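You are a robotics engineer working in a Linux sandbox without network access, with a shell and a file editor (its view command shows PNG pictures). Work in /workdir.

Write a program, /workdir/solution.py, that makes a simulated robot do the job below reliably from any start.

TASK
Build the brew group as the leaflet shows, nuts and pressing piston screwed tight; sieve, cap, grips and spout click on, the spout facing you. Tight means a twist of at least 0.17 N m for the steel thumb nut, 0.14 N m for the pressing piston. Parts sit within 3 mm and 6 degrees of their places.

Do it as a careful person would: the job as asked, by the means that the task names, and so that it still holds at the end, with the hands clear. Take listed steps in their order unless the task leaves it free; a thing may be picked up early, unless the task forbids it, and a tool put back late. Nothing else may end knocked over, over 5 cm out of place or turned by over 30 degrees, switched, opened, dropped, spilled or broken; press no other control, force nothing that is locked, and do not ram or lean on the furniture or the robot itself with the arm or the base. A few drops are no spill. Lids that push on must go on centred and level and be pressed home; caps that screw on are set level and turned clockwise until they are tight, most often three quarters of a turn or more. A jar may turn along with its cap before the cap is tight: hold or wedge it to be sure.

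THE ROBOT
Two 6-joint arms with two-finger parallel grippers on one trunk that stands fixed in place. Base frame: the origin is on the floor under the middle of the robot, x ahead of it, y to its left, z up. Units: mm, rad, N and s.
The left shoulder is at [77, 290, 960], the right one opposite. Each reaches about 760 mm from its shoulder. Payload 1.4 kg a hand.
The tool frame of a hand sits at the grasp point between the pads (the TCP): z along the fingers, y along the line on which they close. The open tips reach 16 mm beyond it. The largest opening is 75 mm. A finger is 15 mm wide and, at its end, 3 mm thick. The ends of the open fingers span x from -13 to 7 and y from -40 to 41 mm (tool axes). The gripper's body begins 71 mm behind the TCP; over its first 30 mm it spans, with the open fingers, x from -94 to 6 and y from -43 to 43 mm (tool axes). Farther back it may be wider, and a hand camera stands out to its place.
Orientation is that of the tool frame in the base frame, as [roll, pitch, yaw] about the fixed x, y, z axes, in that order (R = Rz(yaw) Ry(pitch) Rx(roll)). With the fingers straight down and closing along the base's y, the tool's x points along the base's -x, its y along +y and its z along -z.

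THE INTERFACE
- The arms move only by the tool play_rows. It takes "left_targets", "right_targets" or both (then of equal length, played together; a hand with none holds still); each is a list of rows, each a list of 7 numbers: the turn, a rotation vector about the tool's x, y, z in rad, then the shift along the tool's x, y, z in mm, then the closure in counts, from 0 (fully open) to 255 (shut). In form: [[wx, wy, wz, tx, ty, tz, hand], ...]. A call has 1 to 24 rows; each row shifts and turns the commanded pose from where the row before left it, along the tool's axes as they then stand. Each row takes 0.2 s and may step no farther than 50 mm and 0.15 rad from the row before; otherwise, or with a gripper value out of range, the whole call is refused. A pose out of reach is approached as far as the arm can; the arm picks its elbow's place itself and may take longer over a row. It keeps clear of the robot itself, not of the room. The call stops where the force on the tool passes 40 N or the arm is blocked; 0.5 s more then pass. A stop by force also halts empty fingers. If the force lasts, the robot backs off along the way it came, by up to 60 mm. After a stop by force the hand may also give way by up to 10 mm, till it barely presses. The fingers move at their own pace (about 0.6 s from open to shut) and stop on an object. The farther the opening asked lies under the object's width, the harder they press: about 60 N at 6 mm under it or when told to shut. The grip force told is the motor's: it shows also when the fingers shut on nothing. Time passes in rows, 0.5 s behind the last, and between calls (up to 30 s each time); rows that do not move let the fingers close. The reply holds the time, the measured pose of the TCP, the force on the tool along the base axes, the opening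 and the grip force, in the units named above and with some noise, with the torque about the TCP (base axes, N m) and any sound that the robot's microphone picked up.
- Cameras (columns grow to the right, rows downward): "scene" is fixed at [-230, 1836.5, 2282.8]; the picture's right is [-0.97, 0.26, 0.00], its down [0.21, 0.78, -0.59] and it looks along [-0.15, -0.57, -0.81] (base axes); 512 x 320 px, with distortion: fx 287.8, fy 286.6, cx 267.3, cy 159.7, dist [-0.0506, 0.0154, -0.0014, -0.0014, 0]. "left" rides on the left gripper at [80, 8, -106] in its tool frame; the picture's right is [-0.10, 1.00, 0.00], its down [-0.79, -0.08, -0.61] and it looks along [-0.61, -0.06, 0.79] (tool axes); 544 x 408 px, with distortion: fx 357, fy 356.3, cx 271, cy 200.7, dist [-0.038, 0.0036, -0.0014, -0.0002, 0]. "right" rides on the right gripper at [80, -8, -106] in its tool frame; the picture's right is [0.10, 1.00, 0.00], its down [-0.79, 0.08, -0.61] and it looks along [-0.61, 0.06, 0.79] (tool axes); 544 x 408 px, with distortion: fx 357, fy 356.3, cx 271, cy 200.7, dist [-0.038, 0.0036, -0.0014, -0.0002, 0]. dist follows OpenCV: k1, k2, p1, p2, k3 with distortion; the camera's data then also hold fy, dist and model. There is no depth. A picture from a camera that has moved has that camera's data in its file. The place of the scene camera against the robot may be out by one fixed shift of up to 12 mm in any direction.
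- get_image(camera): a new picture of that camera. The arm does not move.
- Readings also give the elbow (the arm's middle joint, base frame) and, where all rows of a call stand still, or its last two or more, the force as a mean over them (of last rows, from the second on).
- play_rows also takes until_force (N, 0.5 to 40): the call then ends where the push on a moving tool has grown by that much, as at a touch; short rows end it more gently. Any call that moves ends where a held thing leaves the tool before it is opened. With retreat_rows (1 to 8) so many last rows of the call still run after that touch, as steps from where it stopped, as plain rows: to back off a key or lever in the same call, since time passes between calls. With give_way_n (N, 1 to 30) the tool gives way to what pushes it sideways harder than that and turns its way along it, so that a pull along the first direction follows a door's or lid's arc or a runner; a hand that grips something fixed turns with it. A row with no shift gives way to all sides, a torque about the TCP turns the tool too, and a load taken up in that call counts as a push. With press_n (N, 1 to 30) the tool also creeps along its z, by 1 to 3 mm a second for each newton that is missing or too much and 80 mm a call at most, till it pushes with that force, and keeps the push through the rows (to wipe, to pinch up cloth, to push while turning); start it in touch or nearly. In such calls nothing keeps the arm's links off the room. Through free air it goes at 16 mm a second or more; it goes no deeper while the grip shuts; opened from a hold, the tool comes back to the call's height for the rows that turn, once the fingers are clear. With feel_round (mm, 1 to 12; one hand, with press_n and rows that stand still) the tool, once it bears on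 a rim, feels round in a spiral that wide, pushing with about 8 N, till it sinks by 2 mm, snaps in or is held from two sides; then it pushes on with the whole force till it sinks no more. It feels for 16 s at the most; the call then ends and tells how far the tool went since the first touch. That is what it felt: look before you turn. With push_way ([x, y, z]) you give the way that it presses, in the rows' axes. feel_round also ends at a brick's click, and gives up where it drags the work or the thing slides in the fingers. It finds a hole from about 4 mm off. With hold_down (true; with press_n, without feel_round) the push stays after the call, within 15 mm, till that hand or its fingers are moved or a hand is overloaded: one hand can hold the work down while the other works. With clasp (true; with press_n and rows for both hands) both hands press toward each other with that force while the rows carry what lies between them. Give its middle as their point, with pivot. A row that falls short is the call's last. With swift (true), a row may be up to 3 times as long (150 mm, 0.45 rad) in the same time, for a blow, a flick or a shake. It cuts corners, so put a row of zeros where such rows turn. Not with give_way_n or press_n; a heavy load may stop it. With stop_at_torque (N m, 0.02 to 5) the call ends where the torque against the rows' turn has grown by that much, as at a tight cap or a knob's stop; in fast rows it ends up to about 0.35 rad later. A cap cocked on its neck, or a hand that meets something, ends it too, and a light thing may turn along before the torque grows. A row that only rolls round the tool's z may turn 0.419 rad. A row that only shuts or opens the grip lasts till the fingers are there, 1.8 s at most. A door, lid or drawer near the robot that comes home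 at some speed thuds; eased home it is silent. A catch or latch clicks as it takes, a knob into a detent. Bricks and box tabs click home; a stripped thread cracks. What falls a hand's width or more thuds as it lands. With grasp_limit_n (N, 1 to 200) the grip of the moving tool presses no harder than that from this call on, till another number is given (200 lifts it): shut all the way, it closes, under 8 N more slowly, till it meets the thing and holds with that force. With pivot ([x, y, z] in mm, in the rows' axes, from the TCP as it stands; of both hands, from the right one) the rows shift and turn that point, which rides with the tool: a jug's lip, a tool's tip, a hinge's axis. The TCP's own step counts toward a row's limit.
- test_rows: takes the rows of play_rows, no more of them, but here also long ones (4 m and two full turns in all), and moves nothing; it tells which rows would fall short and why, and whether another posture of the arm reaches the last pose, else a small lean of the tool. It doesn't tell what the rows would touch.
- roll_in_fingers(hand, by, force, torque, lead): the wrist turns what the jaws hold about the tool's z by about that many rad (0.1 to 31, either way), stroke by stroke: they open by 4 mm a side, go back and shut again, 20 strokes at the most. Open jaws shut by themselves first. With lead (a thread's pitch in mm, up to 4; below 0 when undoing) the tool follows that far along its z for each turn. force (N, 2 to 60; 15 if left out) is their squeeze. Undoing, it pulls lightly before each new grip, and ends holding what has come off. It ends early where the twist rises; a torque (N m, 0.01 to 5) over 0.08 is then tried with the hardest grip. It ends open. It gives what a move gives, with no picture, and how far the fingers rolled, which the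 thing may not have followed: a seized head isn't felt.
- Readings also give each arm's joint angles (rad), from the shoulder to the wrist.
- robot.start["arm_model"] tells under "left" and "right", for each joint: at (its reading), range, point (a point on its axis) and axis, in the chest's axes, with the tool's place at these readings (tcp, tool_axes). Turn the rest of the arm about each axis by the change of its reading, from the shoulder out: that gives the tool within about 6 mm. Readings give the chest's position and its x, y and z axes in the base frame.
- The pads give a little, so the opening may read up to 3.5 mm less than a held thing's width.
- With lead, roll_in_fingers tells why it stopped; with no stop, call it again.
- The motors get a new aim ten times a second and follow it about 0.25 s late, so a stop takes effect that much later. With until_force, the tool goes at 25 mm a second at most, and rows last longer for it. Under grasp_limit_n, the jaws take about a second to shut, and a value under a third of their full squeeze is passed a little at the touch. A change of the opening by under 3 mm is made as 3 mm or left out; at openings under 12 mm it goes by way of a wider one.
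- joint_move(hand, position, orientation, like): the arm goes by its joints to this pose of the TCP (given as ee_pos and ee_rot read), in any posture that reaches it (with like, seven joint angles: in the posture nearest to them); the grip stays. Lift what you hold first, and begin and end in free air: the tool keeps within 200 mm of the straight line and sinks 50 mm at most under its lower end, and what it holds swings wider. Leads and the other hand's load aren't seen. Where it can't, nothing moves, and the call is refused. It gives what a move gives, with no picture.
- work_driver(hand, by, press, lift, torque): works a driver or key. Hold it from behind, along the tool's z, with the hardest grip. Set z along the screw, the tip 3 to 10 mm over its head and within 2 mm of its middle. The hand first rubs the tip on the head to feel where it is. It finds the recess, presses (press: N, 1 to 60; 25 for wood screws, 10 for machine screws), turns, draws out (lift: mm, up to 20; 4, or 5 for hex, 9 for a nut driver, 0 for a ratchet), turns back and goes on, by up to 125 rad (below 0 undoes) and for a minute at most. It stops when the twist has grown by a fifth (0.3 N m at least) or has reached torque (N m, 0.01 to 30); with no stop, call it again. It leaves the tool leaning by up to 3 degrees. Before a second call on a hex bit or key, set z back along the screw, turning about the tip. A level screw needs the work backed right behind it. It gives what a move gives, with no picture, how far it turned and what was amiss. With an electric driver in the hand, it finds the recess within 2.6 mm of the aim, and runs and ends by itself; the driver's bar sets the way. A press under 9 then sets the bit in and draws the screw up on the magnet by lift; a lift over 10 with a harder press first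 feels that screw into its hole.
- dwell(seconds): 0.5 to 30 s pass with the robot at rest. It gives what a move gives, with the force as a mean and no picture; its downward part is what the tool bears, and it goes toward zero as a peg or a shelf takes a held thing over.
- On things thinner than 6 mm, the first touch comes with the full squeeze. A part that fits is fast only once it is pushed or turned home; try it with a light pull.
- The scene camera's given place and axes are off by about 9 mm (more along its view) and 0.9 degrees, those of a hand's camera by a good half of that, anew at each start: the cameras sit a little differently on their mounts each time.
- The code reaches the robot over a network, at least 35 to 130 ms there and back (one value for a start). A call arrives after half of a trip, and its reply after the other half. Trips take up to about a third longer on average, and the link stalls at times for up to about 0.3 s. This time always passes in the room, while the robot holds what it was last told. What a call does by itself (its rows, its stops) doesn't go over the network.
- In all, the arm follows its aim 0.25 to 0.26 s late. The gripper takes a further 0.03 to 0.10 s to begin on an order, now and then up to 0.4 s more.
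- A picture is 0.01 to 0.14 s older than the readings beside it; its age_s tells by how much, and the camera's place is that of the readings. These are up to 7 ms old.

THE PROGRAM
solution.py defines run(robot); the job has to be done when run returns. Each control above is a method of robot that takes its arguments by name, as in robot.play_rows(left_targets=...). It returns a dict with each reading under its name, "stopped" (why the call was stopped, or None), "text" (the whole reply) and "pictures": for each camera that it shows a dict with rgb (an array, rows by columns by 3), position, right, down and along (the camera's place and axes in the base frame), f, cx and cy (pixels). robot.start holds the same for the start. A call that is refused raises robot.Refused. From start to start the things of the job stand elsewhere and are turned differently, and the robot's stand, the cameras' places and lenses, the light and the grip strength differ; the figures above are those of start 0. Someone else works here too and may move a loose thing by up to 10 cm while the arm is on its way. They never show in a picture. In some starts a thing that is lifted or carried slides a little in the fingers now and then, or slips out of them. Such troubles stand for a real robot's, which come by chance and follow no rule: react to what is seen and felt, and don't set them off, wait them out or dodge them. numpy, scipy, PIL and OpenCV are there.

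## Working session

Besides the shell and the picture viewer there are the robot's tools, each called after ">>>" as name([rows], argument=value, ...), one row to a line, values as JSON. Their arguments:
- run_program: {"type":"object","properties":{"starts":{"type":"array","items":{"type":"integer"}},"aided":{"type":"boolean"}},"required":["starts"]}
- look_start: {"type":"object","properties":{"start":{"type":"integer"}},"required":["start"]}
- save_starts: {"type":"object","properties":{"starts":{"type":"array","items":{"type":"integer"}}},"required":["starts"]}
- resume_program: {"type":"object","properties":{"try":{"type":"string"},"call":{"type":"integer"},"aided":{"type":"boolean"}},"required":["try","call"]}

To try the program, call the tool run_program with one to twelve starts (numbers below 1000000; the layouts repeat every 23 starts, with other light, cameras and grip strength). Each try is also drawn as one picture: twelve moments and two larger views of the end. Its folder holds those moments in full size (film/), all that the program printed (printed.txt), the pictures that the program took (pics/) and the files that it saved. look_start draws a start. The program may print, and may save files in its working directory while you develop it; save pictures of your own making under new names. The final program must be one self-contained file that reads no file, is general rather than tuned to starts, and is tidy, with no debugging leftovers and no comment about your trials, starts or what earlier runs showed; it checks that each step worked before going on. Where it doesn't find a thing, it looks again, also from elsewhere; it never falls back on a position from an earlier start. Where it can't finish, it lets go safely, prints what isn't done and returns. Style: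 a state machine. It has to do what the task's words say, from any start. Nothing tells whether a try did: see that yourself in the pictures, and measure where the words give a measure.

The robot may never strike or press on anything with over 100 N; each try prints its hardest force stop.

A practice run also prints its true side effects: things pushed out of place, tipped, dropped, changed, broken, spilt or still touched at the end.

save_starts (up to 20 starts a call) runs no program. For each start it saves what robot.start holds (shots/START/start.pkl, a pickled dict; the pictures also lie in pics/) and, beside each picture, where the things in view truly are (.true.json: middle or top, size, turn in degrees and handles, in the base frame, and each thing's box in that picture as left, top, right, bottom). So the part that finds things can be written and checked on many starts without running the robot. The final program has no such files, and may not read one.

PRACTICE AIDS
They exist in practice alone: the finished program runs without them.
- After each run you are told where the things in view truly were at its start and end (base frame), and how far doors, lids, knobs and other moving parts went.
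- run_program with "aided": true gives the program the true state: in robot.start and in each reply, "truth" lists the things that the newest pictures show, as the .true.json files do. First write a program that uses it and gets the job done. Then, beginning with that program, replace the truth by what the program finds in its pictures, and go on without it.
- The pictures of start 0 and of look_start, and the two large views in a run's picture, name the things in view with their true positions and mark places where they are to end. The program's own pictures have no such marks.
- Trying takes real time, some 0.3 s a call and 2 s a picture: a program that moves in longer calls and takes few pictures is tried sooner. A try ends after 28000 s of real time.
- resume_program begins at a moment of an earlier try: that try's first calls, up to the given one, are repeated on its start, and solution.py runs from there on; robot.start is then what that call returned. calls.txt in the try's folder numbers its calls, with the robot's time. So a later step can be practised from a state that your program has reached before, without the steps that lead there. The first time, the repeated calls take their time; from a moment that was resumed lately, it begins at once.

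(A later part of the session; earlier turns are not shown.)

```bash
cd /workdir; cat src/m_worker.py
```

```text
# ---------------------------------------------------------------- skills: moving, looking, taking and fitting

SURVEY = {  # x, y, z, heading, pitch, lean
    "left": ((270, 540, 970, -40, 5, -5), (310, 480, 940, -20, 10, -15), (410, 550, 940, -50, 15, 5),
             (470, 370, 940, 90, 10, 0), (500, 410, 1000, -40, 15, 10), (440, 330, 940, -40, 15, -10),
             (310, 310, 940, -40, 15, -15), (500, 120, 940, -30, 15, -15), (400, 20, 940, -70, 15, 0)),
    "right": ((300, -440, 940, 50, 5, 10), (370, -420, 940, 30, 10, 15), (490, -370, 940, 90, -30, 0),
              (520, -280, 970, 30, 15, 0), (420, -240, 940, -40, 10, 0), (310, -260, 940, 30, 15, 15),
              (420, -280, 940, 50, 15, 10), (450, -120, 940, 90, 5, 0), (360, 50, 940, 40, 15, 15))}
IN_FINGERS = sigmas((1.0, 0.2, 1.0), (1.0, 3.0, 1.0))
SLID = sigmas((4, 0, 4), (0, 12, 0))
PLAY = sigmas(0.15, 0.2)
PAD = shift(z=10)


class Worker:
    def __init__(self, robot):
        self.body = Body(robot)
        self.arms = list(self.body.arms.values())
        self.bench, self.base, self.built = None, None, {}
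        self.drag_force = {arm: 7.0 for arm in self.arms}

    # -- moving

    def space(self, arm, but=None):
        other = self.body.other(arm)
        return Space(arm, self.bench, but, [other.balls(other.q)])

    def travel(self, arm, goal, width=None):
        """Takes an arm to a posture on a free way; the other arm makes room if it has to."""
        other = self.body.other(arm)
        if self.space(arm).clearance(goal) < min(Space(arm, self.bench).clearance(goal), 5):
            self.park(other)
        change = width is not None and abs(width - arm.width) > 3
        early = change and self.space(arm).clearance(arm.q, width) > 8
        arm.width = width if early else arm.width
        way = self.space(arm).path(goal, patient=self.parked(other))
        if way is None and not self.parked(other):
            if not np.allclose(goal, parking(arm)):
                self.park(other)
            way = self.space(arm).path(goal)
        if way is None:
            raise Trouble("no free way for the %s arm" % arm.hand)
        done = self.body.follow(arm, way, 30 if len(way) > 1 else 40, width if early else None)
        if not done or (abs(offset(arm.pose_at(goal), arm.tool)) > sigmas(16, 4)).any():
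            raise Trouble("the %s arm was held up" % arm.hand)
        if change and not early:
            self.body.grip(arm, width)

    def parked(self, arm):
        return abs(arm.q - parking(arm)).max() < 0.1

    def park(self, arm):
        if not self.parked(arm):
            self.travel(arm, parking(arm))

    # -- looking

    def survey(self):
        """Pictures of the whole bench from well above it; each time from somewhat other places."""
        shots = []
        for arm in self.arms:
            for k, (*place, heading, pitch, lean) in enumerate(SURVEY[arm.hand]):
                elsewhere = standing(*RANDOM.normal(0, [20, 20, 0, 0.15]) * bool(self.bench))
                goal = arm.joints_for(hand_pose(place, heading * DEG, pitch * DEG, lean * DEG) @ elsewhere).clip(*JOINT_RANGE)
                if not self.bench:
                    self.body.follow(arm, [goal], width={0: 75, 1: 45, 2: 14}.get(k))
                elif self.space(arm).clearance(goal) > 12:
                    self.travel(arm, goal, 14)
                shots.append(self.body.look(arm))
            self.park(arm) if self.bench else self.body.follow(arm, [parking(arm)])
        return shots

    def take_stock(self):
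        """Calibrates the cameras and arms on the boards and the base. Gives the survey's pictures."""
        for arm in self.arms:
            self.body.rest(arm)
            self.body.follow(arm, [parking(arm)])
        shots = self.survey()

        def adjust(sightings):
            calibrate(self.arms, [sighting for sighting in sightings if sighting.count > 20])
            for shot in shots:
                shot.locate()

        for arm in self.arms:
            own = [shot for shot in shots if shot.arm is arm]
            fit_mount(arm, own[:2] + own[4::2])
            arm.tint = table_tint([shot.picture for shot in own])
        adjust([])
        boards = rough_boards(shots)
        for reach in (50, 25, 10):
            adjust([Sighting(shot, board, [], (reach, reach), ColourPicture(shot, ["wood"], ["table"]))
                    for shot in shots for board in boards])
        landmarks = boards
        for reaches in ((5, 4, 3, 2), (4, 3, 2, 1.5), (3, 2, 1.5, 1.5)):
            sightings = [Sighting(shot, thing, landmarks[2:], reaches) for shot in shots for thing in landmarks]
            adjust([sighting for sighting in sightings if sighting.support > 0.35])
            self.bench = Bench(boards, *colour_plan(shots, "table"))
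            self.base = self.base or Thing("base", self.find_base(shots))
            landmarks = boards + [self.base]
        self.bench.things = [self.base]
        return shots

    def find_base(self, shots, near=np.zeros(3), within=2000):
        score, T = Search(self.bench, shots, self.loose).find("base", near, within)
        if score < 0.3:
            raise Trouble("the base was not found")
        options = T, T @ turn(Z, np.pi)
        if self.base:
            return max(options, key=lambda option: option[:3, 0] @ self.base.T[:3, 0])
        return max(options, key=lambda option: label_contrast(option, shots))

    @property
    def loose(self):
        return [thing for thing in self.bench.things if thing is not self.base and thing not in self.built]

    def find_parts(self, shots, steps):
        """Finds the parts for some steps anew."""
        self.bench.things = [self.base, *self.built]
        search = Search(self.bench, shots, self.bench.things)
        for kind in sorted((step.kind for step in steps), key=list(PAINT).index):
            score, T = search.find(kind)
            if score > 0.28:
                self.bench.things.append(Thing(kind, T))
                search.add(self.bench.things[-1])
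            trace_thing(kind, score, T)

    def view_of(self, thing, distance, arms, shots=(), elevation=55, points=None):
        """A picture of a thing, or of some points at it, from another side than the given ones."""
        points, cameras = apply(thing.T, probes(thing.kind)) if points is None else points, [shot.camera for shot in shots]
        screens = [other.shown() for other in self.bench.things if other is not thing and np.linalg.norm(other.middle - thing.middle) < 220]
        options = []
        for arm in arms:
            other = self.body.other(arm)
            hand = [Shown(solid, [Link(other.tool @ T)]) for solid, T in other.shapes()] if len(arms) == 1 else []
            space = self.space(arm) if hand else Space(arm, self.bench)
            cost, goal = space.viewpoint(points, distance, cameras, elevation, screens + hand)
            options.append((cost + 0.25 * self.parked(arm) + np.linalg.norm(SHOULDERS[arm.hand] - thing.middle) / 2000, arm, goal))
        _, arm, goal = min(options, key=first)
        if goal is None:
            raise Trouble("no view of the " + thing.kind)
        self.travel(arm, goal, WIDEST)
        return self.body.look(arm)

    def inspect(self, thing):
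        """Takes a close look at a loose part from two sides, or more if it is not where it was."""
        shots, others = [], [other for other in self.bench.things if other is not thing]
        for extra in (0, 0, 120, 0, 120):
            shots = shots[-3:] + [self.view_of(thing, 160 + 1.2 * thing.solid.radius + extra, self.arms, shots[-2:])]
            if len(shots) > 1:
                score, T = Search(self.bench, shots, others).find(thing.kind, thing.middle, 60 if len(shots) == 2 else 160)
                trace_thing(thing.kind, score, T, shots)
                if score > 0.3:
                    moved = np.linalg.norm(apply(T, thing.solid.middle) - thing.middle)
                    thing.T = T
                    if score > FOUND and moved < 30:
                        return True
        return False

    def move_build(self, T):
        for thing in [*self.built, self.base]:
            thing.T = T @ inv(self.base.T) @ thing.T

    def measure(self, shots, holder=None, free=None):
        """Fits the build, the hands and a held part to pictures that were all taken as things now stand.

        Gives the likeness of each thing, and for each arm the change from its own reckoning to the fit.
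        """
        stand = Link(self.base.T, sigmas((0.7, 0.7, 0.02), (0.01, 0.01, 0.4)))
        tools = {arm: Link(arm.tool, sigmas(0.6, 0.1)) for arm in self.arms}
        items = {self.base: Shown(self.base.solid, [stand])}
        for thing in self.built:
            spread = sigmas(2, 4) if thing is free else PLAY
            items[thing] = Shown(thing.solid, [stand, Link(inv(stand.T) @ thing.T, spread)])
        if holder:
            free = holder.held
            items[free] = Shown(free.solid, [tools[holder], Link(PAD, IN_FINGERS), Link(inv(PAD) @ holder.in_hand)])
        views = []
        for shot in shots:
            other = self.body.other(shot.arm)
            hand = [Shown(solid, [tools[other], Link(T)], 0) for solid, T in other.shapes()]
            views.append(shot.view([*items.values(), *hand], tools[shot.arm]))
        fit(views, (7, 5, 4, 3, 2, 1.5), 300)
        if free and fit_anew(free.kind, items[free], shots, views, SLID if holder else sigmas((2, 2, 6), 4)):
            fit(views, (3, 2, 1.5), 300)
        for thing, item in items.items():
            thing.T = chained(item.links)
        if holder:
            holder.in_hand = chained(items[free].links[1:])
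        trace_views(views, items[free or self.base])
        return ({thing: mean_likeness(thing.kind, item, shots, views) for thing, item in items.items()},
                {arm: tools[arm].T @ inv(arm.tool) for arm in self.arms})

    # -- the base

    def look_at_base(self):
        shots, riders = [], [Thing(thing.kind, inv(self.base.T) @ thing.T) for thing in self.built]
        for _ in range(3):
            shots.append(self.view_of(self.base, 270, self.arms, shots))
            score, T = refit_base(self.base.T, shots, self.loose, riders)
            if score < FOUND and len(shots) > 1:
                score, T = refit_base(self.find_base(shots, self.base.middle, 200), shots, self.loose, riders)
            trace_thing("base", score, T)
            if score > FOUND:
                return self.move_build(T)
        raise Trouble("the base was not found")

    def drag_base(self, goal):
        """Takes the base by a rod, bears half its weight and slides it some way toward its goal."""
        taken = (self.bench.ground(PLAN) > TABLE) | (self.bench.room == 0)
        for thing in self.loose:
            taken[cells_of(thing.cloud)] = True
        room, options = depth_in(~taken) - depth_in(taken), []
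        for side in (1, -1):
            way = pulls(self.base.T, goal, side, room)
            for part in (way, way[:1]):
                if found := rod_grasp(self.arms, self.bench, self.base, side, part):
                    options.append((base_error(part[-1][1], goal, room) + found[0], side, part, *found[1:]))
                    break
        if not options:
            raise Trouble("no hold on the base")
        _, side, way, arm, tool = min(options, key=first)
        self.park(self.body.other(arm))
        self.travel(arm, arm.joints_for(tool @ shift(z=-LIFT)), 36)
        self.body.line(arm, tool)
        self.body.grip(arm, 0)
        for pull, _ in way if 4 < arm.width < 10 else ():
            start, force = arm.tool, self.drag_force[arm] * unit(pull) + 10 * Z
            shares = np.r_[0, 0, 0, np.linspace(0, 1, 12), np.ones(5)]
            efforts = np.r_[0.25, 0.5, 0.75, np.ones(13), 0.75, 0.5, 0.25, 0]
            path = [arm.joints_for(pose(share * pull) @ start) for share in shares]
            self.body.play(arm, [q + arm.pushing(q, effort * force) - arm.resistance(q)[0] for q, effort in zip(path, efforts)])
            moved = (arm.tool - start)[:3, 3] * [1, 1, 0]
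            self.move_build(dragged(self.base.T, side, moved))
            self.drag_force[arm] = np.clip(self.drag_force[arm] + 0.2 * (pull - moved) @ unit(pull), 2, 16)
            trace('  drag', arm.hand, pull, moved, self.base.T[:2, 3], yaw_of(self.base.T) / DEG, self.drag_force[arm])
        self.body.play(arm, [arm.at_ease])
        self.body.line(arm, arm.tool @ shift(z=-LIFT), width=36)

    # -- taking and putting down

    def last_look(self, arm, thing):
        """A part's likeness from just over it, and how far off the arm reckons it. The things round it tell the height."""
        shot, tool = self.body.look(arm), Link(arm.tool, sigmas(1.0, 0.05))
        near = [(other.solid, other.T) for other in [thing, *self.bench.things, *self.bench.boards]
                if np.linalg.norm(other.middle - thing.middle) < 200]
        near = near[:1] + [pair for pair in near if pair[1] is not thing.T] + [(HOLDERS[board.kind], board.T) for board in self.bench.boards]
        spreads = np.outer([3] + [1] * len(near), sigmas((0.5, 0.5, 0.05), (0.02, 0.02, 0.3)))
        items = [Shown(solid, [Link(pose(T[:3, 3]), spread), Link(pose(R=T[:3, :3]))]) for (solid, T), spread in zip(near, spreads)]
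        view = shot.view(items, tool)
        fit([view], (10, 9, 7, 5, 4, 3, 2, 1.5), 160)
        trace_views([view], items[0])
        seen = arm.tool @ inv(tool.T) @ chained(items[0].links)
        return likeness(thing.kind, shot, view, items[0])[0], apply(seen, thing.solid.middle) - thing.middle

    def take(self, thing, move):
        """Picks a part up. Tells whether it was there."""
        arm, body = move.arm, self.body
        self.park(body.other(arm))
        self.travel(arm, arm.joints_for(shift(z=LIFT) @ move.pick), move.opening)
        score, miss = self.last_look(arm, thing)
        trace('  take', thing.kind, arm.hand, score, miss)
        if score < 0.25 or np.linalg.norm(miss) > 8:
            return False
        tool = pose(miss) @ move.pick
        body.line(arm, shift(z=16) @ tool)
        if np.linalg.norm((arm.tool - tool)[:2, 3]) > (move.opening - move.grasp.width) / 5:
            body.correct(arm, shift(z=14) @ tool)
        if not self.close_on(thing, move, tool):
            return False
        body.line(arm, shift(z=LIFT) @ arm.tool)
        thing.T = arm.tool @ arm.in_hand
        return True

    def close_on(self, thing, move, tool):
        """Comes down on a part from just above and shuts the fingers. Tells whether they hold it as planned."""
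        arm, body = move.arm, self.body
        body.line(arm, shift(z=0.5) @ tool, 5)
        for attempt in range(3):
            error = body.settle(arm, shift(z=1.3 * attempt) @ tool, PAD[:3, 3], within=1.4, tries=3)
            body.grip(arm, 0, SQUEEZE.get(thing.kind, 200))
            slip, excess = offset(arm.tool, tool), arm.width - move.grasp.width
            trace('  shut', arm.width, move.grasp.width, error, slip * [1, 1, 1, 57, 57, 57])
            if -4.5 < excess < 1.8:
                arm.held, arm.in_hand = thing, nudge(np.eye(4), slip * [1, 0, 1, 0, 1, 0]) @ inv(move.grasp.T)
                return True
            if excess < 0 or attempt == 2:
                break
            body.grip(arm, move.opening)
        self.let_go(arm, move.opening)
        return False

    def let_go(self, arm, width, up=LIFT):
        self.body.play(arm, [arm.at_ease])
        if arm.held:
            arm.held.T, arm.held = arm.tool @ arm.in_hand, None
        self.body.line(arm, shift(z=up) @ arm.tool, 10, width)

    def put_down(self, move):
        arm, thing = move.arm, move.arm.held
        tool = move.goal @ move.grasp.T
        cloud = apply(tool @ arm.in_hand, thing.solid.extremes)
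        tool = shift(z=(self.bench.ground(cloud) - cloud[:, 2]).max()) @ tool
        self.travel(arm, arm.joints_for(shift(z=LIFT) @ tool))
        self.body.line(arm, shift(z=-3.5) @ tool, 7)
        self.let_go(arm, min(move.grasp.width + 16, WIDEST))

    # -- fitting

    def seat_of(self, step):
        """Where a step's part belongs, given how the part that takes it stands."""
        for thing, earlier in self.built.items():
            if thing.kind == HOSTS.get(step.kind):
                return thing.T @ inv(earlier.seat) @ step.seat
        return self.base.T @ step.seat

    def present(self, arm, step, spin, earlier):
        """Holds the part over its seat and looks at both with both cameras. Gives the seat as the arm reckons it."""
        thing, other, cloud = arm.held, self.body.other(arm), arm.held.solid.cloud
        foot = cloud[cloud[:, 2] < 12]
        foot = foot[::len(foot) // 30 + 1]
        for attempt in range(3):
            tool = self.seat_of(step) @ shift(z=step.depth + 7) @ spin @ inv(arm.in_hand)
            if leeway(arm.joints_for(tool)) < 0.02:
                raise Trouble("the %s sits too far askew in the fingers" % thing.kind)
            if np.linalg.norm((tool - arm.tool)[:3, 3]) > 20:
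                self.travel(arm, arm.joints_for(pose(10 * Z + self.seat_of(step)[:3, 2] * [16, 16, 4]) @ tool))
            elif self.space(arm).clearance(arm.joints_for(tool)) < Space(arm, self.bench).clearance(arm.joints_for(tool)) - 10:
                self.park(other)
            self.body.line(arm, tool, 6)
            thing.T = arm.tool @ arm.in_hand
            own = self.body.look(arm)
            if attempt and not self.parked(other):
                side = self.body.look(other)
            else:
                side = self.view_of(thing, 185 + thing.solid.radius / 2, [other], [own, *earlier], 25, apply(thing.T, np.r_[foot, foot - 7 * Z]))
            earlier[:] = [side]
            before = arm.in_hand
            scores, changes = self.measure([own, side], arm)
            trace('  scores', np.array(list(scores.values())), 'hand', offset(before, arm.in_hand) * [1, 1, 1, 57, 57, 57],
                  'shift', [apply(changes[a], thing.middle) - thing.middle for a in self.arms], true_in(self.base, thing))
            seat = inv(changes[arm]) @ self.seat_of(step) @ spin
            if np.linalg.norm(offset(seat, arm.tool @ arm.in_hand)[3:6 if thing.kind in NOT_ROUND else 5]) < step.askew:
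                break
        return seat

    def short_of(self, arm, seat):
        """How far the held part still is from its seat; without end if it is beside it."""
        twist = offset(seat, arm.tool @ arm.in_hand)
        return twist[2] if np.linalg.norm(twist[:2]) < 4 else np.inf

    def enter(self, arm, entry, depth):
        """Pecks with the held part round the mouth of its seat until it goes in so deep. Tells whether it did."""
        body, axis, point = self.body, entry[:3, 2], arm.in_hand[:3, 3]

        def height():
            return offset(entry, arm.tool @ arm.in_hand)[2]

        for attempt in range(4):
            spot = entry @ pose(RANDOM.normal(0, 0.3 * attempt ** 0.5, 3) * [1, 1, 0])
            error = body.settle(arm, spot @ inv(arm.in_hand), point, axis, 0.45, (1.5, 12), 10)
            body.advance(arm, point, axis, -height() - 7)
            trace('  peck', error, offset(entry, spot)[:2], offset(entry, arm.tool @ arm.in_hand) * [1, 1, 1, 57, 57, 57])
            if height() > -depth:
                body.push(arm, point, axis, 4, 1.3)
                trace('  stir', offset(entry, arm.tool @ arm.in_hand) * [1, 1, 1, 57, 57, 57])
            if self.short_of(arm, entry) < -depth:
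                return True
            body.advance(arm, point, axis, 6 - height())
        return False

    def insert(self, arm, step, seat):
        """Works the held part into its seat. Tells whether it went in."""
        body, axis, point = self.body, seat[:3, 2], arm.in_hand[:3, 3]
        body.sounds = ""
        if not self.enter(arm, seat @ shift(z=step.depth), 1.2 if step.press else 2.7):
            return False
        if self.short_of(arm, seat) > step.thread + 5 and not step.press:
            body.line(arm, seat @ shift(z=step.thread - 3) @ inv(arm.in_hand), 6)
            trace('  slid', offset(seat, arm.tool @ arm.in_hand) * [1, 1, 1, 57, 57, 57])
        for force, stir in ((0.6 * step.press, 0), (step.press, 0), (1.3 * step.press, 2)) if step.press else ((4, 1), (8, 2.5)):
            if "click" in body.sounds if step.press else self.short_of(arm, seat) < step.thread + 1.5:
                return True
            body.push(arm, point, axis, force, stir)
            trace('  push', force, stir, offset(seat, arm.tool @ arm.in_hand) * [1, 1, 1, 57, 57, 57])
        return self.short_of(arm, seat) < step.thread + 6

    def withdraw(self, arm, step, seat):
        self.body.line(arm, seat @ shift(z=step.depth + 12) @ inv(arm.in_hand), 8)

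    def misfit(self, thing, shots):
        """A built part's likeness in pictures, how far it is off its seat, and by what angle."""
        scores, _ = self.measure(shots, free=thing)
        twists = offset(self.seat_of(self.built[thing]) @ symmetries(thing.kind, 360), thing.T)
        angle = np.linalg.norm(twists[:, 3:], axis=1).min()
        trace('  misfit', thing.kind, scores[thing], twists[0, :3], angle / DEG, true_in(self.base, thing))
        return scores[thing], twists[0, :3], angle

    # -- screwing

    def screw(self, thing, torque):
        """Turns a part down its thread with a light grip that slips in the end, then tightens it. Tells whether it is tight."""
        seat, width = self.seat_of(self.built[thing]), HOLDS[thing.kind][0][2]
        arm, sweep = widest_sweep(self.arms, self.bench, thing, seat)
        if arm is None:
            raise Trouble("no hand can turn the " + thing.kind)
        self.park(self.body.other(arm))
        self.travel(arm, arm.joints_for(shift(z=28) @ sweep[0]), width + SCREW_PLAY)
        self.body.line(arm, sweep[0], 7)
        for stroke in range(40):
            if self.stroke(arm, sweep, width, stroke > 0) > 0.12 or stroke % 8 == 7:
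                self.misfit(thing, [self.body.look(arm)])
                if self.tighten(arm, sweep, width, torque):
                    break
            elif stroke < 3: self.misfit(thing, [self.body.look(arm)])
        self.body.line(arm, shift(z=22) @ arm.tool, 8, width + SCREW_PLAY)
        return stroke < 39

    def stroke(self, arm, sweep, width, back):
        """Swings back with open fingers, shuts them lightly and turns. Gives the twist that is left at the end."""
        orders = [width + SCREW_PLAY, *arm.lead([arm.joints_for(shift(z=1) @ T) for T in (*sweep[-2::-1], sweep[0])])] if back else []
        path = [arm.joints_for(T) for T in (*sweep, sweep[-1])]
        turning = [aim + arm.pushing(q, -Z, apply(T, PAD[:3, 3])) for aim, q, T in zip(arm.lead(path), path, (*sweep, sweep[-1]))]
        self.body.play(arm, orders + [0] + turning[1:], swift=True, grasp_limit_n=14)
        trace('  stroke', 'lag', (arm.aim - arm.at_ease) * 1000, 'off', offset(sweep[-1], arm.tool)[:3], arm.width, arm.twist)
        return arm.twist

    def tighten(self, arm, sweep, width, torque):
        """Takes a part hard and twists it with about twice a torque. Tells whether it held out against that."""
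        middle = sweep[len(sweep) // 2:][::-1]
        self.body.play(arm, [width + SCREW_PLAY, *arm.lead([arm.joints_for(T) for T in (*middle, middle[-1])]), 0], swift=True, grasp_limit_n=200)
        for _ in range(8):
            before, lag = arm.q[5], arm.resistance(arm.q)[1][5]
            twisting = jacobian(arm.hand, arm.q)[5] * -1000 * (torque + 0.2) / STIFFNESS - lag * np.eye(6)[5]
            self.body.play(arm, [arm.at_ease + share * twisting for share in (0.5, 1, 1, 1)])
            trace('  tighten', (arm.q[5] - before) * 1000, (arm.aim - arm.at_ease) * 1000, arm.twist, arm.width)
            if arm.twist > torque + 0.1:
                return True
            if arm.twist < 0.08:
                break
        return False
```

```bash
cd /workdir; cat src/n_job.py src/z_dev.py src/l_screw.py
```

```text
# ---------------------------------------------------------------- the job, as a state machine

SQUEEZE = {"piston ring": 10}


class Job:
    """Each state is a method that gives the name of the next one."""

    def __init__(self, robot):
        self.worker, self.steps, self.state = Worker(robot), list(STEPS), "survey"
        self.thing, self.move, self.misses, self.troubles = None, None, 0, 0

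    def run(self):
        while self.state:
            trace_state(self)
            try:
                self.state = getattr(self, self.state)()
            except (Trouble, self.worker.body.robot.Refused) as trouble:
                print("Trouble: %s." % trouble)
                self.troubles += 1
                self.state = "recover"

    def survey(self):
        self.worker.find_parts(self.worker.take_stock(), self.steps)
        return "choose"

    def stand(self, step):
        """Where the base is to stand for a step: near the robot, but at first with room for the pin in front of it."""
        middle = np.mean([board.T[1, 3] for board in self.worker.bench.boards])
        return standing(464 if step.kind in ("ejector piston", "locking pin") else 366, middle - np.clip(middle, -15, 15), TABLE, -np.pi / 2)

    def base_is_placed(self):
        stand = self.stand(self.steps[0])
        leeway = [30, 24, 12 * DEG] if stand[0, 3] > 400 else [16, 11, 3.5 * DEG]
        return (abs(offset(stand, self.worker.base.T)[[0, 1, 5]]) < leeway).all()

    def handling(self, thing, bold=False):
        step = next(step for step in self.steps[:1] + STEPS if step.kind == thing.kind)
        seat = self.stand(step) @ step.seat if self.state == "clear_way" else self.worker.seat_of(step)
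        return Handling(self.worker.arms, self.worker.bench, thing, step, seat, bold)

    def lane(self, points):
        """How far points are from the way of the base to its last stand."""
        corners = [T[:2, 3] for T in (self.worker.base.T, self.stand(self.steps[0]), self.stand(self.steps[-1]))]
        line = np.linspace(corners[:2], corners[1:], 8).reshape(-1, 2)
        return np.linalg.norm(points[..., None, :2] - line, axis=-1).min(-1)

    def clear_way(self):
        worker = self.worker
        for thing in worker.loose:
            cloud = thing.cloud
            if (self.lane(cloud) < np.where(worker.bench.ground(cloud) > TABLE, 0, 145)).any():
                worker.inspect(thing)
                allowed = self.lane(PLAN) > 190 + thing.solid.radius
                move = self.handling(thing).to_bench(allowed) or self.handling(thing, True).to_bench(allowed)
                if worker.take(thing, move):
                    worker.put_down(move)
                return "clear_way"
        return "place_base"

    def place_base(self):
        self.worker.look_at_base()
        if self.base_is_placed():
            return "choose"
        self.worker.drag_base(self.stand(self.steps[0]))
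        return "place_base"

    def choose(self):
        if not self.steps:
            return None
        if len(self.worker.built) < 3 and not self.base_is_placed():
            return "clear_way"
        parts = [thing for thing in self.worker.loose if thing.kind == self.steps[0].kind]
        if not parts:
            raise Trouble("no %s was found" % self.steps[0].kind)
        self.thing, self.misses = min(parts, key=lambda thing: np.linalg.norm(thing.middle - self.worker.base.middle)), 0
        return "fetch"

    def fetch(self):
        worker, thing = self.worker, self.thing
        racked = any(np.linalg.norm((T - thing.T)[:3, 3]) < 5 for T in worker.bench.racked(thing.kind))
        if (self.misses or not racked) and not worker.inspect(thing):
            raise Trouble("the %s is no longer where it was" % thing.kind)
        handling = self.handling(thing)
        direct = self.move = handling.to_seat()
        if direct is None or direct.cost > 3:
            detour = handling.to_bench() or self.handling(thing, True).to_bench()
            if direct is None or detour and detour.cost + 1 < direct.cost:
                self.move = detour
        trace_move(self.move, self.move is direct)
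        self.misses += 1
        if self.move is None or self.misses > 8:
            raise Trouble("the %s cannot be picked up" % thing.kind)
        if not worker.take(thing, self.move):
            return "fetch"
        if self.move is direct:
            return "fit"
        worker.put_down(self.move)
        return "fetch"

    def fit(self):
        worker, step, arm, side_views = self.worker, self.steps[0], self.move.arm, []
        for _ in range(2):
            seat = worker.present(arm, step, self.move.goal, side_views)
            if worker.insert(arm, step, seat):
                return "release"
            worker.withdraw(arm, step, seat)
        raise Trouble("the %s does not go in" % step.kind)

    def release(self):
        worker, step, arm = self.worker, self.steps[0], self.move.arm
        worker.let_go(arm, self.move.grasp.width + 2 * LET_GO, 22)
        worker.built[self.thing] = step
        self.thing.T = worker.seat_of(step) @ shift(z=step.thread) @ self.move.goal
        return "check"

    def check(self):
        worker, step = self.worker, self.steps[0]
        score, miss, angle = worker.misfit(self.thing, [worker.body.look(arm) for arm in worker.arms])
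        if step.torque:
            return "screw"
        self.steps.pop(0)
        return "choose"

    def screw(self):
        worker, step = self.worker, self.steps[0]
        worker.screw(self.thing, step.torque)
        score, miss, angle = worker.misfit(self.thing, [worker.body.look(arm) for arm in worker.arms if not worker.parked(arm)])
        self.steps.pop(0)
        return "choose"

    def recover(self):
        worker = self.worker
        for arm in worker.arms:
            worker.body.rest(arm)
            if arm.held:
                arm.held.T = arm.tool @ arm.in_hand
                if (move := self.handling(arm.held).to_bench()) is None:
                    return "fit"
                trace_skip(self, arm.held)
                worker.put_down(move)
        worker.look_at_base()
        worker.find_parts(worker.survey(), self.steps)
        return "choose"


# development hooks (stripped by the build)
import pickle, sys, time, os, json, traceback
VERBOSE = 1
np.set_printoptions(legacy='1.25')
class DEV: limit = 1500; calls = 0; truth = []; pics = 0; stop = None; time = 0; seen = collections.Counter(); most = 4; skip = True
def trace(*a, level=1):
    if level <= VERBOSE: print('%4d' % DEV.calls, *[np.round(x, 2 if np.abs(x).max() < 1 else 1).tolist() if isinstance(x, (np.ndarray, float, np.floating)) or isinstance(x, list) and x and isinstance(x[0], np.ndarray) else x for x in a], flush=True)
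def trace_call(arm, r):
    extra = [l for l in r['text'].split('\n') if l and not l.startswith(('left_', 'right_', 'time', 'chest', 'left joints', 'right joints'))]
    if extra or r['stopped']: trace('   !', arm.hand, r['time'], r['stopped'], str(extra)[:330])
def trace_motion(arm, r, aims):
    with open('motion.pkl', 'ab') as f: pickle.dump((DEV.calls, arm.hand, arm.q, arm.aim, np.array(aims), read_joints(arm.hand, r), bool(arm.held), [x.name for x in traceback.extract_stack()[-7:-2]], r[arm.hand + '_contact_force'], r[arm.hand + '_ft_torque'], r[arm.hand + '_gripper_width']), f)
def true_of(kind, middle):
    c = [t for t in DEV.truth if KIND.get(t['name'], t['name']) == kind]
    if not c: return 'no truth'
    t = min(c, key=lambda t: np.linalg.norm(middle - t['centre'])); return f"off {(middle - t['centre']).round(1).tolist()} true yaw {t['yaw']} tilt {t['tilt']}"
def true_in(base, thing):
    b = [t for t in DEV.truth if t['name'] == 'brew group base'][0]; c = [t for t in DEV.truth if KIND.get(t['name'], t['name']) == thing.kind]
    if not c: return 'no truth'
    t = min(c, key=lambda t: np.linalg.norm(thing.middle - t['centre']))
    return f"mine {apply(inv(base.T), thing.middle).round(1).tolist()} true {apply(inv(standing(*b['centre'][:2], 740, b['yaw'] * DEG)), t['centre']).round(1).tolist()} tilt {t['tilt']} z {t['foot_top_z']}"
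def trace_thing(kind, score, T, shots=()):
    if T is None: return trace('  found', kind, 'NONE')
    th = Thing(kind, T); trace('  found', kind, score, th.middle.round(), 'yaw', round(yaw_of(T) / DEG), 'lean', round(lean_of(kind, T) / DEG), true_of(kind, th.middle))
    if shots: it = th.shown(); trace_views([s.view([it]) for s in shots], it)
def trace_views(views, item):
    try: sheet([overlay(v, crop=item, pad=45, size=420, text=str(DEV.calls)) for v in views], len(views), 'v%04d.jpg' % DEV.calls)
    except Exception as e: trace('no overlay', e)
def trace_move(m, direct):
    trace('  plan', 'NONE' if m is None else f"{'seat' if direct else 'bench'} {m.cost:.1f} {m.arm.hand} pick{angle_between(m.pick[:3,2],-Z)/DEG:.0f} put{angle_between((m.goal@m.grasp.T)[:3,2],-Z)/DEG:.0f} w{m.grasp.width:.0f}+{m.opening-m.grasp.width:.0f} {m.goal[:3,3].round()}")
def trace_skip(job, thing):
    if DEV.skip:
        job.worker.put_down(job.handling(thing).to_bench()); job.steps.pop(0); job.state = 'choose'; trace('SKIP', thing.kind); job.run(); raise Halt()
class Halt(BaseException): pass
def trace_state(job):
    if job.state == 'choose' and hasattr(job, 'after_survey'): job.steps = job.after_survey; del job.after_survey
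    b = job.worker.body; robot, reading = b.robot, b.reading; b.robot = None; b.reading = {k: v for k, v in reading.items() if k != 'pictures'}; b.sounds = ''
    blob = pickle.dumps(job); b.robot = robot
    import zlib; open('ck%04d.pkl' % DEV.calls, 'wb').write(zlib.compress(blob, 1))
    trace('==', job.state, job.steps[0].kind if job.steps else '', f'cpu {time.process_time():.0f} wall {time.time() - DEV.t0:.0f} pics {DEV.pics} t {DEV.time:.0f}')
    DEV.seen[job.state, len(job.steps)] += 1
    if DEV.stop and DEV.stop(job) or DEV.seen[job.state, len(job.steps)] > (12 if job.state == 'place_base' else 2 if job.state == 'recover' else DEV.most): raise Halt()
class Counted:
    def __init__(self, robot): self._r = robot
    def __getattr__(self, name):
        f = getattr(self._r, name)
        if not callable(f) or name == 'Refused': return f
        def call(**kw):
            if time.time() - DEV.t0 > DEV.limit: raise Halt()
            r = f(**kw); DEV.calls += 1; DEV.time = r.get('time', DEV.time)
            if name == 'get_image':
                DEV.pics += 1; new = r.get('truth') or []
                for t in new:
                    old = [o for o in DEV.truth if o['name'] == t['name'] and not any(o is n for n in new)]
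                    twin = t['name'] in ('long spring', 'side frame', 'steel thumb nut', 'release grip')
                    DEV.truth = [o for o in DEV.truth if not (any(o is x for x in old) and (not twin or np.linalg.norm(np.subtract(o['centre'], t['centre'])) < 25))] + [t]
            return r
        return call
def dev_run(robot, stop=None, hook=None, steps=None):
    sys.stdout = open('out.txt', 'w', buffering=1); DEV.t0 = time.time(); DEV.stop = stop
    import types, zlib; m = sys.modules.setdefault(Job.__module__, types.ModuleType('x'))
    for k, v in list(globals().items()):
        if isinstance(v, type) and not hasattr(m, k): setattr(m, k, v)
    Thing.__getstate__ = lambda s: {k: v for k, v in s.__dict__.items() if k != 'solid'}
    Thing.__setstate__ = lambda s, d: s.__dict__.update(d, solid=SOLIDS[d['kind']])
    if robot.start.get('time', 1) > 0:
        run, call = open('/workdir/resume.txt').read().split(); DEV.calls = int(call)
        job = pickle.loads(zlib.decompress(open('/workdir/runs/%s/ck%04d.pkl' % (run, DEV.calls), 'rb').read())); job.worker.body.robot = Counted(robot)
        for a in job.worker.arms: a.__dict__.setdefault('bias', np.zeros(6))
        job.worker.built = {t: min((s for s in STEPS if s.kind == o.kind), key=lambda s: np.abs(s.seat - o.seat).sum()) for t, o in job.worker.built.items()}
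        if steps: job.steps = steps(int(os.getcwd().split('start')[-1]))
        job.steps = [min((s for s in STEPS if s.kind == o.kind), key=lambda s: np.abs(s.seat - o.seat).sum()) for o in job.steps]
    else:
        job = Job(Counted(robot))
        if steps: job.after_survey = steps(int(os.getcwd().split('start')[-1]))
    try: (hook or Job.run)(job)
    except Halt: pass
    except Exception: traceback.print_exc(file=sys.stdout)
# ---------------------------------------------------------------- sweeps for screwing

SCREW_PLAY = 14.0  # how much wider than the part the fingers are as they swing back
SCREW_TIPS = {"thumb nut": 8.5, "pressing piston": 47.0}  # how high over its seat the fingertips stay


def widest_sweep(arms, bench, thing, seat):
    """The arm and the tool poses, in clockwise order, for the longest strokes that can screw a part down."""
    best, tips = (0, None, None), np.r_[thing.T[:2, 3], seat[2, 3] + SCREW_TIPS[thing.kind]]
    for arm, pitch in itertools.product(arms, (0, 6, 12, 20)):
        space, run = Space(arm, bench, thing), []
        for heading in range(150, -151, -15):
            tool = hand_pose(tips, heading * DEG, pitch * DEG) @ shift(1, 0, -TIP - 0.1 * pitch)
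            postures = arm.rough_joints(np.array([tool, shift(z=28) @ tool]))
            free = leeway(postures[0]) > 0.13 and leeway(postures[1]) > 0.03
            run = run + [tool] if free and space.clearance(postures[0], HOLDS[thing.kind][0][2] + SCREW_PLAY) > 1 else []
            if len(run) > 2:
                travel = np.ptp(arm.rough_joints(np.array(run[-10:]))[:, :5], axis=0).sum()
                best = max(best, (len(run[-10:]) - pitch / 8 - travel, arm, run[-10:]), key=first)
    trace('  sweep', best[0], best[1] and best[1].hand, best[2] and len(best[2]), best[2] and angle_between(best[2][0][:3, 2], -Z) / DEG)
    return best[1:]
```

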